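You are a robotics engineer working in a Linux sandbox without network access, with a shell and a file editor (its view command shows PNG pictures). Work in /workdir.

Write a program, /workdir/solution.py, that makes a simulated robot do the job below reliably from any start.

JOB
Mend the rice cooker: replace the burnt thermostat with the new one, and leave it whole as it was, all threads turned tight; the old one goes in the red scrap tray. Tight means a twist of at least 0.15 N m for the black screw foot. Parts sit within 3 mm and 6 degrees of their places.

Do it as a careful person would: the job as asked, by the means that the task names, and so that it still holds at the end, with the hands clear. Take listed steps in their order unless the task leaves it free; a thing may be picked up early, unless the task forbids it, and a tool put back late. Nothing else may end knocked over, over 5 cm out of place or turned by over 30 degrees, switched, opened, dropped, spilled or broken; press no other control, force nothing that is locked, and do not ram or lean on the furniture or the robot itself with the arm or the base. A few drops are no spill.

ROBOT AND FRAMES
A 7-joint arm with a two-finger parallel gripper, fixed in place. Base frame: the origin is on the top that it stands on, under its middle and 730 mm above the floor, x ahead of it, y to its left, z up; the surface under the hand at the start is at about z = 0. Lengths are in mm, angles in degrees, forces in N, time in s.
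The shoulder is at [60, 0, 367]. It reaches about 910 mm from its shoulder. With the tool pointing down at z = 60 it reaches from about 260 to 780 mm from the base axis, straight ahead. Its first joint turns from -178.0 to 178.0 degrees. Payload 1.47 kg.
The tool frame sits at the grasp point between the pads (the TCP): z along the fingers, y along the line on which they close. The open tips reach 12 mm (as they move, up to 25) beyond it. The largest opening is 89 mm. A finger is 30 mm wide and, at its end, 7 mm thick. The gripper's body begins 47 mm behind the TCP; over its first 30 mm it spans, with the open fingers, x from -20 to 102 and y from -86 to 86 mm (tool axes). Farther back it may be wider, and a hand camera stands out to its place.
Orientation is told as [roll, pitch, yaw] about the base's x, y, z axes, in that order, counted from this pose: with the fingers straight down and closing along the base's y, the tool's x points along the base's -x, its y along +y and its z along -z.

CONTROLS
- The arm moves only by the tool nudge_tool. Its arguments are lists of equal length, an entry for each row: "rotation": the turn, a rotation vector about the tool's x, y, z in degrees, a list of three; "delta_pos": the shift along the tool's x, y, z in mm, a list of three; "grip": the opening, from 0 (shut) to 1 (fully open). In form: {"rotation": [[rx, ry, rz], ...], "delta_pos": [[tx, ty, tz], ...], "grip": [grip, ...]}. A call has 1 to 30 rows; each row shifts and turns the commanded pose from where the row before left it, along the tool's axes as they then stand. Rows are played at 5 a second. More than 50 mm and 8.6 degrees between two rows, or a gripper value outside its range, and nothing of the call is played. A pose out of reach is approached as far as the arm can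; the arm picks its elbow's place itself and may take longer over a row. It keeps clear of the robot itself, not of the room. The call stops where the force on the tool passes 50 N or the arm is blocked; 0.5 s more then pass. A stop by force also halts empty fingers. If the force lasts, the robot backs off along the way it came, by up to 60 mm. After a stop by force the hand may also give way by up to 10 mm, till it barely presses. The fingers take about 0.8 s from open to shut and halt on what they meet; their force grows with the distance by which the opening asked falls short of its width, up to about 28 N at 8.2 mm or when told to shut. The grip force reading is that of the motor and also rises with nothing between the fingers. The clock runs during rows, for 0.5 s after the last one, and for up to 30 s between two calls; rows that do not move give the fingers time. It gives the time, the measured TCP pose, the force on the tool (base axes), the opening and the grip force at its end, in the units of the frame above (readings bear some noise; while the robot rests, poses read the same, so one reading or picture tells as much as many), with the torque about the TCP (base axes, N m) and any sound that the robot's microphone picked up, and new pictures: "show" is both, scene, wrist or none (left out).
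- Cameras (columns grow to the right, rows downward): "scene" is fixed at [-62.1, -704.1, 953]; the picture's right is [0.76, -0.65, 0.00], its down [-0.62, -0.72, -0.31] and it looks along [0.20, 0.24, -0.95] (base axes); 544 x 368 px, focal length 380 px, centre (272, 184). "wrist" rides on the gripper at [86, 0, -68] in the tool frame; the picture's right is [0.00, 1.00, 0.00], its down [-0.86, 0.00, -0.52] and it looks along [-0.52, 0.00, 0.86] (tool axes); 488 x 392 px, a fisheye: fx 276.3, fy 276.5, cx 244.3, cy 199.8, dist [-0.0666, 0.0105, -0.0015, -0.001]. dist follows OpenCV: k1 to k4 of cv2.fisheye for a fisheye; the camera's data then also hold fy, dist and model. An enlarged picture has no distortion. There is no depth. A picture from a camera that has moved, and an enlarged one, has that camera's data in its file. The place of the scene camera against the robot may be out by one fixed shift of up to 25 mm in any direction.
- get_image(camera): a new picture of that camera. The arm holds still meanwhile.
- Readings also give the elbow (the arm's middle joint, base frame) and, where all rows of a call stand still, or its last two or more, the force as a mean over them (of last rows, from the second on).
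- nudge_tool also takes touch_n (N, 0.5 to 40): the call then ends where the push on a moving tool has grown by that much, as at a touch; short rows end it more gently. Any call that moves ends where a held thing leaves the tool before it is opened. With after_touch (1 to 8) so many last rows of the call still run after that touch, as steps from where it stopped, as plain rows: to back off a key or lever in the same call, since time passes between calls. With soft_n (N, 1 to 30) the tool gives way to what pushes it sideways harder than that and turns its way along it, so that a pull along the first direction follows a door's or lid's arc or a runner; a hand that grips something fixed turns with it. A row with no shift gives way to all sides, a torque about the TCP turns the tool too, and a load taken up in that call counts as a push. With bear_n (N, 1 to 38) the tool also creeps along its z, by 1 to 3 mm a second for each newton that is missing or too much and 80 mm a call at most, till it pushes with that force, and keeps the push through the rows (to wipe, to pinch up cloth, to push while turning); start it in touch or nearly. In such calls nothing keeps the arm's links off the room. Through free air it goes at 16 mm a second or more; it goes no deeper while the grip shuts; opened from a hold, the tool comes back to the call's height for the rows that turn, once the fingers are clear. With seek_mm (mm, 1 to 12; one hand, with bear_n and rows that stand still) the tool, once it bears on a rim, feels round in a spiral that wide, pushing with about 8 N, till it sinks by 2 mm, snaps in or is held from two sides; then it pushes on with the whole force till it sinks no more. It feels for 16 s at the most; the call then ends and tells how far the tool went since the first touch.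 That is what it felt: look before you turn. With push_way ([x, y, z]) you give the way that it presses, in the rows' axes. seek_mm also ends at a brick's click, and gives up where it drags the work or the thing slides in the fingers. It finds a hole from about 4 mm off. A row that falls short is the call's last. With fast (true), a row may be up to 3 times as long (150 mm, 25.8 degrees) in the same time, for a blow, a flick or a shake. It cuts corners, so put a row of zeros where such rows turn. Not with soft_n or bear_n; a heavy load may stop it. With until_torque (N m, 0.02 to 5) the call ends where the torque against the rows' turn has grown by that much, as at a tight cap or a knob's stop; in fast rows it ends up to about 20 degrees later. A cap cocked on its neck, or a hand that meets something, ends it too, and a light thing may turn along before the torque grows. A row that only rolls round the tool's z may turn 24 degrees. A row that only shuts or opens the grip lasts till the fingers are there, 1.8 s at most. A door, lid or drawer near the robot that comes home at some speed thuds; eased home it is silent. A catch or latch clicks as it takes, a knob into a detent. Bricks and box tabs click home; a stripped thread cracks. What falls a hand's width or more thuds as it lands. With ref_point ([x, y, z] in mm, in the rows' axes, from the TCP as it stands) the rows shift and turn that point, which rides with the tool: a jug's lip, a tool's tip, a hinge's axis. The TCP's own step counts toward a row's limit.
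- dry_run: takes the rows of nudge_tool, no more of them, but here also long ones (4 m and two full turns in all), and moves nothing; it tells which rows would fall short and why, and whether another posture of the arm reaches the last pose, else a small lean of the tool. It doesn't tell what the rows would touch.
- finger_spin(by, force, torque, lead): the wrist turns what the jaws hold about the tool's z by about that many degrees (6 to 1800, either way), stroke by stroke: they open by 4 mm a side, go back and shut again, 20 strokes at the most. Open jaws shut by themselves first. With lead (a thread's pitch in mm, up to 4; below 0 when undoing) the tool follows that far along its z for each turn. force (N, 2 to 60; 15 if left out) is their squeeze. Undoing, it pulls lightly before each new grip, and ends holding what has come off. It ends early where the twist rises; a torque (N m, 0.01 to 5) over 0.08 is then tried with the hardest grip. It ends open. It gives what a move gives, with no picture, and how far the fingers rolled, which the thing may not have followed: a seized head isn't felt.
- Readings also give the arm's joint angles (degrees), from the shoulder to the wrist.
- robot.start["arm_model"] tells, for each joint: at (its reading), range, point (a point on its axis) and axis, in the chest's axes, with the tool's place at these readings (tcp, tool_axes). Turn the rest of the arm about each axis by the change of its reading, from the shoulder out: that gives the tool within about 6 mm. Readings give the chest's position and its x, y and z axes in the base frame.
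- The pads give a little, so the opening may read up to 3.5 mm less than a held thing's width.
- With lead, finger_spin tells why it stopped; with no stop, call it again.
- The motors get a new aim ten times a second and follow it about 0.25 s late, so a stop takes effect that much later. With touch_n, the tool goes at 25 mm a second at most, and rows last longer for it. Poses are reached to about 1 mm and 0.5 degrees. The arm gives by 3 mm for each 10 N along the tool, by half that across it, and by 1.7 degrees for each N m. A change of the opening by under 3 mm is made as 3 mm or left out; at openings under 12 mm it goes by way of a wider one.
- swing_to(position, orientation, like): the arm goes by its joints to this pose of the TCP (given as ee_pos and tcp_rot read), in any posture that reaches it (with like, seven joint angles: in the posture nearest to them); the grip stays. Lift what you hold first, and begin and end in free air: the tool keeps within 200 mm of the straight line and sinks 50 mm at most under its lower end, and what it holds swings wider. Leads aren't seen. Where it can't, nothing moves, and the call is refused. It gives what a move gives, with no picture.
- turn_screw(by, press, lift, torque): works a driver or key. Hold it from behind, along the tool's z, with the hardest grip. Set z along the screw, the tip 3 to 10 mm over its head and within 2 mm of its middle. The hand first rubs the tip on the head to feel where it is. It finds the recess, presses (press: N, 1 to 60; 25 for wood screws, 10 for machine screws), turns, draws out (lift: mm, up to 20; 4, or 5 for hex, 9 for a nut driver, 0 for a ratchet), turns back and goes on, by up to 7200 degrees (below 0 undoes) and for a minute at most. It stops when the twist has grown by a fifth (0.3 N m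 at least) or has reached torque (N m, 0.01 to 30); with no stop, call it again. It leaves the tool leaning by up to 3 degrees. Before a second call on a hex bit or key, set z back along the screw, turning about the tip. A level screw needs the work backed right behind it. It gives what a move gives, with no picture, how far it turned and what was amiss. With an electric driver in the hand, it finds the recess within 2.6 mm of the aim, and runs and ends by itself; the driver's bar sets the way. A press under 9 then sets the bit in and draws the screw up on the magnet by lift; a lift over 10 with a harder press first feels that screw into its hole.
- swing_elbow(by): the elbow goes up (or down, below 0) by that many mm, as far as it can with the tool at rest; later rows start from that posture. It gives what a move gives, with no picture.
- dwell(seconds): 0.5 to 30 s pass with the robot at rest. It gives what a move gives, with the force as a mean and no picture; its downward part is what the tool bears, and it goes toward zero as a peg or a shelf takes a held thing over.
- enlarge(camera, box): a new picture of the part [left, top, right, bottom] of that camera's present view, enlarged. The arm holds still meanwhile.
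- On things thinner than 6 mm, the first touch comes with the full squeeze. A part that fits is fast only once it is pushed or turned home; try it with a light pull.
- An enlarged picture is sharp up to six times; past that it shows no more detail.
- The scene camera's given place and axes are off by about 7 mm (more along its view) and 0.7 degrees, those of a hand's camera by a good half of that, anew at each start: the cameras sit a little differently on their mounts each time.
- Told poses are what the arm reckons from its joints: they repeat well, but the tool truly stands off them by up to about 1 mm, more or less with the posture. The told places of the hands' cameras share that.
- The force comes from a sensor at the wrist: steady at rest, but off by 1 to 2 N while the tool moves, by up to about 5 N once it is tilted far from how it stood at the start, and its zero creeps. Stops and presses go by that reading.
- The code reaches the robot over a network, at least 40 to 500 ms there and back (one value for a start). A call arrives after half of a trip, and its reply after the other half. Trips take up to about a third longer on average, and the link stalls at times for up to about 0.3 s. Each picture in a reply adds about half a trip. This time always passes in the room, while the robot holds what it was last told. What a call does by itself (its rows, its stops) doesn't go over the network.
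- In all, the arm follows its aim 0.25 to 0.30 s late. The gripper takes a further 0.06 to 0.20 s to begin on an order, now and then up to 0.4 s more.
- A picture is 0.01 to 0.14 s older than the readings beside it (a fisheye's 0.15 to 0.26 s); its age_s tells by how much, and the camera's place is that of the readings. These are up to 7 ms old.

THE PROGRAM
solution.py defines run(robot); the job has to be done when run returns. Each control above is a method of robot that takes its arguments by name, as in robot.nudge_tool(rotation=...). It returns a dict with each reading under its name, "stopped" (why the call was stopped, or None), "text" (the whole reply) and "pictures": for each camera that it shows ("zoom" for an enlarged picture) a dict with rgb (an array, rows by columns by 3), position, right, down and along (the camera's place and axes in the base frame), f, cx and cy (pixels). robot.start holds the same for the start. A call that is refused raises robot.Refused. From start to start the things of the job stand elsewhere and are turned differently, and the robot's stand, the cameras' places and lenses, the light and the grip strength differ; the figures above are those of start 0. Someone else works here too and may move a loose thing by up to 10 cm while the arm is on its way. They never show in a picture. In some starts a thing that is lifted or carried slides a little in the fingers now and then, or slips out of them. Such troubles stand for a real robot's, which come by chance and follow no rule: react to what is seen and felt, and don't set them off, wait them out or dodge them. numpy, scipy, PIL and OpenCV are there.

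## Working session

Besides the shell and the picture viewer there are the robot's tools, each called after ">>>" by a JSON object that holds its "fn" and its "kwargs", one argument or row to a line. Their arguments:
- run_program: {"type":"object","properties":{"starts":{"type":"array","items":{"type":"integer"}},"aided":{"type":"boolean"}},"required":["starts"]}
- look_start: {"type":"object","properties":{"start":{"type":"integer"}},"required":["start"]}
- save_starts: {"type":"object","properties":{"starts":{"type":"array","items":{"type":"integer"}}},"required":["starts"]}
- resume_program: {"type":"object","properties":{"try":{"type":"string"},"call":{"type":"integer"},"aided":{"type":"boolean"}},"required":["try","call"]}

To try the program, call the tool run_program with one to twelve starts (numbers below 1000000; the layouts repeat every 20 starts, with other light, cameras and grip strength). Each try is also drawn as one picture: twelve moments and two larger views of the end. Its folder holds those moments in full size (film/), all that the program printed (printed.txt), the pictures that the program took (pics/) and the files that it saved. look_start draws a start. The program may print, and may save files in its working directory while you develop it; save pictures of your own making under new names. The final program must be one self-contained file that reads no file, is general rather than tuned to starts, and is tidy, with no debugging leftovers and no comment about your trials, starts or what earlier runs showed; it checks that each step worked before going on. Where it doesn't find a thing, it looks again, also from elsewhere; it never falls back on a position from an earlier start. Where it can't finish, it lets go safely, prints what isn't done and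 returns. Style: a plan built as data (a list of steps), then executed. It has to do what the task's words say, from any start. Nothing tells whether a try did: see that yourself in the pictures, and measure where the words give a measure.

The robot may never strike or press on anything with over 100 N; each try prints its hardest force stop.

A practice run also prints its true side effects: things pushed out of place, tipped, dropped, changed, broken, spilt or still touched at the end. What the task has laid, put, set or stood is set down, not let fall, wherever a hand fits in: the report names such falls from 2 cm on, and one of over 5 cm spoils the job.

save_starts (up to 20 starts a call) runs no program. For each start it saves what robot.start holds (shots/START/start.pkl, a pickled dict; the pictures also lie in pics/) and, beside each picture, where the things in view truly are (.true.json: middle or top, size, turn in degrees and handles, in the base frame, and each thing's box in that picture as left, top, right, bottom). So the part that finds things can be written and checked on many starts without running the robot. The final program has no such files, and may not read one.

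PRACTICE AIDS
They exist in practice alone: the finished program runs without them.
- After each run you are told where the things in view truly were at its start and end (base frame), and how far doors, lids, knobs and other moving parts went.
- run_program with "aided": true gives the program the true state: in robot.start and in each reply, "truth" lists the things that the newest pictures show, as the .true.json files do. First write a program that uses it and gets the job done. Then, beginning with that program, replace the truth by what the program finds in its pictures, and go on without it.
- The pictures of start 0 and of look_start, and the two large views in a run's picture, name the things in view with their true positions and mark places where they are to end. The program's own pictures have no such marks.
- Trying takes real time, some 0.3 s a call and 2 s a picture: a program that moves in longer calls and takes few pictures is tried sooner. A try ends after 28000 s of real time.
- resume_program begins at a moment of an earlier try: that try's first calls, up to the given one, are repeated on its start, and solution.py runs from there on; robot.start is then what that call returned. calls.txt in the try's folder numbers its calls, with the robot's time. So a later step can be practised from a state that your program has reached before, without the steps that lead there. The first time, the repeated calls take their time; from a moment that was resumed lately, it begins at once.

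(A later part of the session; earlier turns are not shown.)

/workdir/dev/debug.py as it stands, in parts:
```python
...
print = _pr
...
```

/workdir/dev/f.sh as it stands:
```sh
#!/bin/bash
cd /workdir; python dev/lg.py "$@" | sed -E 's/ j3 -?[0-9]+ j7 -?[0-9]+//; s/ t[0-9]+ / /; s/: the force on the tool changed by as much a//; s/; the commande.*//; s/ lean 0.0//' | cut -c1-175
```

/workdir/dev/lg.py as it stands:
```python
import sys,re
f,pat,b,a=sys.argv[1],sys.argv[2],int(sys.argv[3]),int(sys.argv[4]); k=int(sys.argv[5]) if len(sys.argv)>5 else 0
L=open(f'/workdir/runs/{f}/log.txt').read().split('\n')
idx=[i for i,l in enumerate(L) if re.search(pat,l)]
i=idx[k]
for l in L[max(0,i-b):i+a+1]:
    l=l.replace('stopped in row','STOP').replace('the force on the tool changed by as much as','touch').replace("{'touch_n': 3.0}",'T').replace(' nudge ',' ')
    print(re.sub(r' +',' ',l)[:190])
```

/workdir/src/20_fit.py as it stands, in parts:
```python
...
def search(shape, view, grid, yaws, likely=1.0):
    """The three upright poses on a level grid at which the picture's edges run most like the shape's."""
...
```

>>> {"fn": "run_program", "kwargs": {
  "starts": [112,113,114,115,116,117,118,119,120,121,122,123],
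  "aided": true
}}

```text
start 112: the program ran to its end; ended at 969 s after 621 calls; force stops 0; side effects: none; picture: runs/019_start112/film.png
truly, at the start (base frame, mm): new thermostat middle [461.0, -186.0, 14.0], turned -60.0 degrees; cream base shell middle [351.0, -44.0, 107.0], turned -45.0 degrees; metal bridge middle [351.0, -44.0, 103.0], turned -45.0 degrees; black screw foot middle [394.0, -2.0, 121.0], turned -45.0 degrees; black screw foot middle [367.0, -102.0, 121.0], turned -45.0 degrees; black screw foot middle [293.0, -29.0, 121.0], turned -45.0 degrees; scrap tray top [397.0, -306.0, 4.0], turned -46.0 degrees; rice cooker leaflet middle [565.0, 95.0, 133.0], turned -38.0 degrees; large yellow transformer middle [258.0, 255.0, 27.0], turned 135.0 degrees; black round capacitor middle [220.0, 217.0, 22.0], turned -45.0 degrees; green round capacitor middle [144.0, 141.0, 25.0], turned 135.0 degrees; finned heat sink middle [211.0, 304.0, 28.0], turned -45.0 degrees; yellow block capacitor middle [172.0, 265.0, 22.0], turned 45.0 degrees
truly, at the end (base frame, mm): cream base shell middle [352.0, -45.0, 107.0], turned -45.0 degrees; black screw foot middle [394.0, -2.0, 122.0], turned -176.0 degrees; black screw foot middle [367.0, -102.0, 122.0], turned 134.0 degrees; burnt thermostat middle [397.0, -306.0, 18.0], turned -136.0 degrees; scrap tray top [397.0, -306.0, 4.0], turned -46.0 degrees; red scrap tray middle [397.0, -306.0, 13.0], turned -46.0 degrees
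The rice cooker is mended.
cpu 24

start 113: the program ran to its end; ended at 589 s after 349 calls; force stops 0; side effects: none; picture: runs/019_start113/film.png
truly, at the start (base frame, mm): new thermostat middle [601.0, 93.0, 14.0], turned 26.0 degrees; cream base shell middle [530.0, 267.0, 107.0], turned 0.0 degrees; black screw foot middle [530.0, 327.0, 121.0], turned 0.0 degrees; black screw foot middle [582.0, 237.0, 121.0], turned 0.0 degrees; black screw foot middle [478.0, 237.0, 121.0], turned 0.0 degrees; scrap tray top [718.0, 102.0, 4.0], turned 23.0 degrees; short white header middle [252.0, 197.0, 18.0], turned 0.0 degrees; green round capacitor middle [252.0, 251.0, 25.0], turned 180.0 degrees; black round capacitor middle [184.0, 197.0, 22.0], turned 90.0 degrees; small teal transformer middle [184.0, 251.0, 22.0], turned 0.0 degrees; black round capacitor middle [252.0, 359.0, 22.0], turned 0.0 degrees; large brown capacitor middle [184.0, 305.0, 32.0], turned 90.0 degrees; red scrap tray middle [718.0, 102.0, 13.0], turned 23.0 degrees; large yellow transformer middle [252.0, 413.0, 27.0], turned 180.0 degrees; yellow block capacitor middle [184.0, 359.0, 22.0], turned 90.0 degrees
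truly, at the end (base frame, mm): new thermostat middle [601.0, 93.0, 14.0], turned 26.0 degrees; coil spring middle [530.0, 267.0, 92.0], turned 0.0 degrees; cream base shell middle [422.0, 66.0, 19.0], turned -50.0 degrees; metal bridge middle [530.0, 267.0, 104.0], turned 0.0 degrees; black screw foot middle [560.0, 16.0, 10.0], turned -3.0 degrees; black screw foot middle [700.0, -15.0, 10.0], turned -122.0 degrees; black screw foot middle [631.0, -4.0, 10.0], turned -124.0 degrees; burnt thermostat middle [530.0, 267.0, 78.0], turned 0.0 degrees; scrap tray top [718.0, 102.0, 4.0], turned 23.0 degrees; rice cooker leaflet middle [712.0, 534.0, 133.0], turned -5.0 degrees; red scrap tray middle [718.0, 102.0, 13.0], turned 23.0 degrees; green round capacitor middle [252.0, 251.0, 25.0], turned 180.0 degrees; large yellow transformer middle [252.0, 413.0, 27.0], turned 180.0 degrees
take_off bridge: there is no room to set it down
  setting it down: there is no room to set it down
take_off bridge: there is no room to set it down
  setting it down: there is no room to set it down
take_off bridge: there is no room to set it down
  setting it down: there is no room to set it down
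take_off bridge: there is no room to set it down
  setting it down: there is no room to set it down
take_off bridge: there is no room to set it down
  setting it down: there is no room to set it down
take_off bridge: there is no room to set it down
  setting it down: there is no room to set it down
take_off bridge: there is no room to set it down
  setting it down: there is no room to set it down
Not done: take_off bridge; take_off spring; scrap burnt thermostat; put_in new thermostat; put_in spring; clip_on bridge; put_in shell; screw_on foot 1; screw_on foot 2; screw_on foot 3; scrap burnt thermostat
cpu 9

start 114: the program ran to its end; ended at 1280 s after 691 calls; force stops 0; side effects: none; picture: runs/019_start114/film.png
truly, at the start (base frame, mm): new thermostat middle [78.0, -542.0, 14.0], turned -18.0 degrees; cream base shell middle [267.0, -380.0, 107.0], turned -90.0 degrees; black screw foot middle [327.0, -380.0, 121.0], turned -90.0 degrees; black screw foot middle [237.0, -432.0, 121.0], turned -90.0 degrees; black screw foot middle [237.0, -328.0, 121.0], turned -90.0 degrees; scrap tray top [247.0, -567.0, 4.0], turned -129.0 degrees; large yellow transformer middle [413.0, -102.0, 27.0], turned 90.0 degrees; black round capacitor middle [359.0, -102.0, 22.0], turned -90.0 degrees; green round capacitor middle [251.0, -102.0, 25.0], turned 90.0 degrees; rice cooker leaflet middle [504.0, -524.0, 133.0], turned -93.0 degrees; finned heat sink middle [414.0, -34.0, 28.0], turned -90.0 degrees; large brown capacitor middle [305.0, -34.0, 32.0], turned 0.0 degrees; yellow block capacitor middle [359.0, -34.0, 22.0], turned 0.0 degrees; short white header middle [197.0, -102.0, 18.0], turned -90.0 degrees; small teal transformer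 middle [251.0, -34.0, 22.0], turned -90.0 degrees
truly, at the end (base frame, mm): cream base shell middle [267.0, -380.0, 107.0], turned -90.0 degrees; black screw foot middle [327.0, -380.0, 122.0], turned -58.0 degrees; black screw foot middle [237.0, -432.0, 122.0], turned 162.0 degrees; black screw foot middle [237.0, -328.0, 122.0], turned -167.0 degrees; burnt thermostat middle [246.0, -567.0, 18.0], turned -39.0 degrees; scrap tray top [247.0, -567.0, 4.0], turned -129.0 degrees; red scrap tray middle [247.0, -567.0, 13.0], turned -129.0 degrees; rice cooker leaflet middle [504.0, -524.0, 133.0], turned -93.0 degrees
put_in new thermostat: the fingers didn't close on it
The rice cooker is mended.
cpu 29

start 115: the program ran to its end; ended at 1227 s after 633 calls; force stops 0; side effects: none; picture: runs/019_start115/film.png
truly, at the start (base frame, mm): new thermostat middle [631.0, 147.0, 14.0], turned 47.0 degrees; cream base shell middle [430.0, 267.0, 107.0], turned 0.0 degrees; black screw foot middle [430.0, 327.0, 121.0], turned 0.0 degrees; black screw foot middle [482.0, 237.0, 121.0], turned 0.0 degrees; black screw foot middle [378.0, 237.0, 121.0], turned 0.0 degrees; burnt thermostat middle [430.0, 267.0, 78.0], turned 0.0 degrees; scrap tray top [686.0, 291.0, 4.0], turned 179.0 degrees
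truly, at the end (base frame, mm): cream base shell middle [430.0, 267.0, 107.0], turned 0.0 degrees; black screw foot middle [430.0, 327.0, 122.0], turned -156.0 degrees; black screw foot middle [482.0, 237.0, 122.0], turned 78.0 degrees; black screw foot middle [378.0, 237.0, 122.0], turned 7.0 degrees; burnt thermostat middle [687.0, 291.0, 18.0], turned -91.0 degrees; scrap tray top [686.0, 291.0, 4.0], turned 179.0 degrees; red scrap tray middle [686.0, 291.0, 13.0], turned 179.0 degrees; rice cooker leaflet middle [489.0, 488.0, 133.0], turned -1.0 degrees
The rice cooker is mended.
cpu 23

start 116: the program ran to its end; ended at 1205 s after 618 calls; force stops 0; side effects: none; picture: runs/019_start116/film.png
truly, at the start (base frame, mm): new thermostat middle [113.0, -548.0, 14.0], turned 82.0 degrees; cream base shell middle [217.0, -280.0, 107.0], turned -90.0 degrees; black screw foot middle [277.0, -280.0, 121.0], turned -90.0 degrees; black screw foot middle [187.0, -332.0, 121.0], turned -90.0 degrees; black screw foot middle [187.0, -228.0, 121.0], turned -90.0 degrees; scrap tray top [232.0, -457.0, 4.0], turned -176.0 degrees; black round capacitor middle [309.0, -2.0, 22.0], turned -90.0 degrees; large yellow transformer middle [363.0, -2.0, 27.0], turned 90.0 degrees; green round capacitor middle [201.0, -2.0, 25.0], turned 90.0 degrees; rice cooker leaflet middle [524.0, -413.0, 133.0], turned -89.0 degrees; short white header middle [147.0, -2.0, 18.0], turned -90.0 degrees; large brown capacitor middle [255.0, 66.0, 32.0], turned 0.0 degrees; yellow block capacitor middle [309.0, 66.0, 22.0], turned 0.0 degrees; red scrap tray middle [232.0, -457.0, 13.0], turned -176.0 degrees; finned heat sink middle [365.0, 66.0, 28.0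], turned -90.0 degrees; small teal transformer middle [201.0, 66.0, 22.0], turned -90.0 degrees
truly, at the end (base frame, mm): cream base shell middle [217.0, -280.0, 107.0], turned -90.0 degrees; black screw foot middle [277.0, -280.0, 122.0], turned 30.0 degrees; black screw foot middle [187.0, -332.0, 122.0], turned 54.0 degrees; black screw foot middle [187.0, -228.0, 122.0], turned 122.0 degrees; burnt thermostat middle [231.0, -456.0, 18.0], turned -86.0 degrees; scrap tray top [232.0, -457.0, 4.0], turned -176.0 degrees; red scrap tray middle [232.0, -457.0, 13.0], turned -176.0 degrees; rice cooker leaflet middle [524.0, -413.0, 133.0], turned -89.0 degrees
The rice cooker is mended.
cpu 23

start 117: the program ran to its end; ended at 739 s after 495 calls; force stops 0; side effects: none; picture: runs/019_start117/film.png
truly, at the start (base frame, mm): new thermostat middle [63.0, -666.0, 14.0], turned 174.0 degrees; cream base shell middle [267.0, -380.0, 107.0], turned -90.0 degrees; black screw foot middle [327.0, -380.0, 121.0], turned -90.0 degrees; black screw foot middle [237.0, -432.0, 121.0], turned -90.0 degrees; black screw foot middle [237.0, -328.0, 121.0], turned -90.0 degrees; scrap tray top [355.0, -536.0, 4.0], turned 36.0 degrees
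truly, at the end (base frame, mm): new thermostat middle [267.0, -381.0, 78.0], turned -90.0 degrees; coil spring middle [268.0, -381.0, 92.0], turned -86.0 degrees; cream base shell middle [44.0, -390.0, 19.0], turned 160.0 degrees; metal bridge middle [267.0, -380.0, 103.0], turned -90.0 degrees; black screw foot middle [148.0, -542.0, 10.0], turned 108.0 degrees; black screw foot middle [78.0, -520.0, 10.0], turned 87.0 degrees; black screw foot middle [236.0, -580.0, 10.0], turned 11.0 degrees; burnt thermostat middle [355.0, -536.0, 18.0], turned -54.0 degrees; scrap tray top [355.0, -536.0, 4.0], turned 36.0 degrees
take_off shell: the arm didn't get there (out of reach)
  setting it down: the arm didn't get there (out of reach)
put_in shell: the arm didn't get there (out of reach)
put_in shell: the arm didn't get there (out of reach)
put_in shell: the arm didn't get there (out of reach)
put_in shell: the arm didn't get there (out of reach)
put_in shell: the arm didn't get there (out of reach)
put_in shell: the arm didn't get there (out of reach)
put_in shell: the arm didn't get there (out of reach)
Not done: put_in shell; screw_on foot 1; screw_on foot 2; screw_on foot 3; scrap burnt thermostat
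cpu 26

start 118: the program ran to its end; ended at 806 s after 405 calls; force stops 0; side effects: none; picture: runs/019_start118/film.png
truly, at the start (base frame, mm): new thermostat middle [64.0, -416.0, 14.0], turned -151.0 degrees; cream base shell middle [267.0, -230.0, 107.0], turned -90.0 degrees; black screw foot middle [327.0, -230.0, 121.0], turned -90.0 degrees; black screw foot middle [237.0, -282.0, 121.0], turned -90.0 degrees; black screw foot middle [237.0, -178.0, 121.0], turned -90.0 degrees; scrap tray top [238.0, -541.0, 4.0], turned -20.0 degrees; rice cooker leaflet middle [530.0, -401.0, 133.0], turned -102.0 degrees; large yellow transformer middle [413.0, 48.0, 27.0], turned 90.0 degrees; black round capacitor middle [359.0, 48.0, 22.0], turned -90.0 degrees; green round capacitor middle [251.0, 48.0, 25.0], turned 90.0 degrees
truly, at the end (base frame, mm): new thermostat middle [267.0, -230.0, 78.0], turned -90.0 degrees; coil spring middle [267.0, -231.0, 92.0], turned -90.0 degrees; cream base shell middle [437.0, -91.0, 21.0], turned -121.0 degrees; metal bridge middle [-57.0, -273.0, 5.0], turned -82.0 degrees; black screw foot middle [148.0, -391.0, 10.0], turned -50.0 degrees; black screw foot middle [87.0, -320.0, 10.0], turned -58.0 degrees; black screw foot middle [267.0, -430.0, 10.0], turned 56.0 degrees; burnt thermostat middle [238.0, -541.0, 18.0], turned -110.0 degrees; scrap tray top [238.0, -541.0, 4.0], turned -20.0 degrees
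clip_on bridge: the fingers didn't close on it
clip_on bridge: the hand can't get at it
clip_on bridge: the hand can't get at it
clip_on bridge: the hand can't get at it
clip_on bridge: the hand can't get at it
clip_on bridge: the hand can't get at it
clip_on bridge: the hand can't get at it
Not done: clip_on bridge; put_in shell; screw_on foot 1; screw_on foot 2; screw_on foot 3; scrap burnt thermostat
cpu 18

start 119: the program ran to its end; ended at 1004 s after 654 calls; force stops 0; side effects: none; picture: runs/019_start119/film.png
truly, at the start (base frame, mm): new thermostat middle [657.0, -505.0, 14.0], turned -131.0 degrees; cream base shell middle [493.0, -186.0, 107.0], turned -45.0 degrees; black screw foot middle [535.0, -143.0, 121.0], turned -45.0 degrees; black screw foot middle [508.0, -244.0, 121.0], turned -45.0 degrees; black screw foot middle [435.0, -170.0, 121.0], turned -45.0 degrees; scrap tray top [509.0, -380.0, 4.0], turned 127.0 degrees
truly, at the end (base frame, mm): cream base shell middle [493.0, -185.0, 107.0], turned -45.0 degrees; black screw foot middle [535.0, -143.0, 122.0], turned -25.0 degrees; black screw foot middle [508.0, -244.0, 122.0], turned 145.0 degrees; black screw foot middle [435.0, -170.0, 122.0], turned 111.0 degrees; burnt thermostat middle [510.0, -380.0, 18.0], turned -144.0 degrees; scrap tray top [509.0, -380.0, 4.0], turned 127.0 degrees; red scrap tray middle [509.0, -380.0, 13.0], turned 127.0 degrees
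The rice cooker is mended.
cpu 24

start 120: the program ran to its end; ended at 1222 s after 645 calls; force stops 0; side effects: none; picture: runs/019_start120/film.png
truly, at the start (base frame, mm): new thermostat middle [178.0, -780.0, 14.0], turned -49.0 degrees; cream base shell middle [217.0, -380.0, 107.0], turned -90.0 degrees; black screw foot middle [277.0, -380.0, 121.0], turned -90.0 degrees; black screw foot middle [187.0, -432.0, 121.0], turned -90.0 degrees; black screw foot middle [187.0, -328.0, 121.0], turned -90.0 degrees; scrap tray top [276.0, -610.0, 4.0], turned 0.0 degrees
truly, at the end (base frame, mm): cream base shell middle [217.0, -381.0, 107.0], turned -90.0 degrees; metal bridge middle [217.0, -380.0, 103.0], turned -90.0 degrees; black screw foot middle [277.0, -380.0, 122.0], turned -9.0 degrees; black screw foot middle [187.0, -432.0, 122.0], turned -120.0 degrees; black screw foot middle [187.0, -328.0, 122.0], turned 20.0 degrees; burnt thermostat middle [275.0, -609.0, 18.0], turned -89.0 degrees; scrap tray top [276.0, -610.0, 4.0], turned 0.0 degrees; red scrap tray middle [276.0, -610.0, 13.0], turned 0.0 degrees; rice cooker leaflet middle [501.0, -554.0, 133.0], turned -95.0 degrees
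The rice cooker is mended.
cpu 24

start 121: the program ran to its end; ended at 1136 s after 645 calls; force stops 0; side effects: none; picture: runs/019_start121/film.png
truly, at the start (base frame, mm): new thermostat middle [719.0, 57.0, 14.0], turned -44.0 degrees; cream base shell middle [480.0, 217.0, 107.0], turned 0.0 degrees; black screw foot middle [480.0, 277.0, 121.0], turned 0.0 degrees; black screw foot middle [532.0, 187.0, 121.0], turned 0.0 degrees; black screw foot middle [428.0, 187.0, 121.0], turned 0.0 degrees; scrap tray top [824.0, 143.0, 4.0], turned 174.0 degrees
truly, at the end (base frame, mm): cream base shell middle [480.0, 217.0, 107.0], turned 0.0 degrees; black screw foot middle [480.0, 277.0, 122.0], turned -59.0 degrees; black screw foot middle [532.0, 187.0, 122.0], turned 109.0 degrees; black screw foot middle [428.0, 187.0, 122.0], turned -18.0 degrees; burnt thermostat middle [811.0, 144.0, 18.0], turned -10.0 degrees; scrap tray top [824.0, 143.0, 4.0], turned 174.0 degrees; red scrap tray middle [824.0, 143.0, 13.0], turned 174.0 degrees; rice cooker leaflet middle [696.0, 467.0, 133.0], turned -10.0 degrees
The rice cooker is mended.
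cpu 25

start 122: the program ran to its end; ended at 1183 s after 744 calls; force stops 0; side effects: none; picture: runs/019_start122/film.png
truly, at the start (base frame, mm): new thermostat middle [411.0, -354.0, 14.0], turned -77.0 degrees; cream base shell middle [267.0, -230.0, 107.0], turned -90.0 degrees; black screw foot middle [327.0, -230.0, 121.0], turned -90.0 degrees; black screw foot middle [237.0, -282.0, 121.0], turned -90.0 degrees; black screw foot middle [237.0, -178.0, 121.0], turned -90.0 degrees; scrap tray top [231.0, -591.0, 4.0], turned -8.0 degrees; rice cooker leaflet middle [573.0, -369.0, 133.0], turned -92.0 degrees; large yellow transformer middle [413.0, 48.0, 27.0], turned 90.0 degrees; black round capacitor middle [359.0, 48.0, 22.0], turned -90.0 degrees; green round capacitor middle [251.0, 48.0, 25.0], turned 90.0 degrees; short white header middle [197.0, 48.0, 18.0], turned -90.0 degrees; large brown capacitor middle [305.0, 116.0, 32.0], turned 0.0 degrees; finned heat sink middle [415.0, 116.0, 28.0], turned -90.0 degrees; yellow block capacitor middle [359.0, 116.0, 22.0], turned 0.0 degrees; small teal transformer middle [251.0, 116.0, 22.0], turned -90.0 degrees
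truly, at the end (base frame, mm): new thermostat middle [267.0, -230.0, 78.0], turned -90.0 degrees; coil spring middle [267.0, -230.0, 92.0], turned -89.0 degrees; cream base shell middle [157.0, -432.0, 19.0], turned -121.0 degrees; metal bridge middle [367.0, -514.0, 9.0], turned -116.0 degrees; black screw foot middle [358.0, -412.0, 10.0], turned -5.0 degrees; black screw foot middle [416.0, -91.0, 10.0], turned -41.0 degrees; black screw foot middle [78.0, -300.0, 10.0], turned 2.0 degrees; burnt thermostat middle [232.0, -590.0, 18.0], turned -99.0 degrees; scrap tray top [231.0, -591.0, 4.0], turned -8.0 degrees; rice cooker leaflet middle [573.0, -369.0, 133.0], turned -92.0 degrees; red scrap tray middle [231.0, -591.0, 13.0], turned -8.0 degrees
take_off bridge: it slipped out of the fingers
clip_on bridge: it can't be made out from close by
clip_on bridge: it can't be made out from close by
clip_on bridge: it can't be made out from close by
clip_on bridge: the hand can't get at it
clip_on bridge: the hand can't get at it
clip_on bridge: the hand can't get at it
clip_on bridge: the hand can't get at it
Not done: clip_on bridge; put_in shell; screw_on foot 1; screw_on foot 2; screw_on foot 3; scrap burnt thermostat
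cpu 307

start 123: the program ran to its end; ended at 1061 s after 648 calls; force stops 0; side effects: none; picture: runs/019_start123/film.png
truly, at the start (base frame, mm): new thermostat middle [579.0, -288.0, 14.0], turned 42.0 degrees; cream base shell middle [493.0, -115.0, 107.0], turned -45.0 degrees; black screw foot middle [535.0, -73.0, 121.0], turned -45.0 degrees; black screw foot middle [508.0, -173.0, 121.0], turned -45.0 degrees; black screw foot middle [435.0, -100.0, 121.0], turned -45.0 degrees; scrap tray top [710.0, -263.0, 4.0], turned 173.0 degrees
truly, at the end (base frame, mm): cream base shell middle [493.0, -115.0, 107.0], turned -45.0 degrees; black screw foot middle [535.0, -73.0, 122.0], turned 2.0 degrees; black screw foot middle [508.0, -173.0, 121.0], turned -22.0 degrees; black screw foot middle [435.0, -100.0, 122.0], turned -19.0 degrees; burnt thermostat middle [709.0, -262.0, 18.0], turned -97.0 degrees; scrap tray top [710.0, -263.0, 4.0], turned 173.0 degrees; red scrap tray middle [710.0, -263.0, 13.0], turned 173.0 degrees; rice cooker leaflet middle [776.0, -30.0, 133.0], turned -50.0 degrees
The rice cooker is mended.
cpu 23
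```

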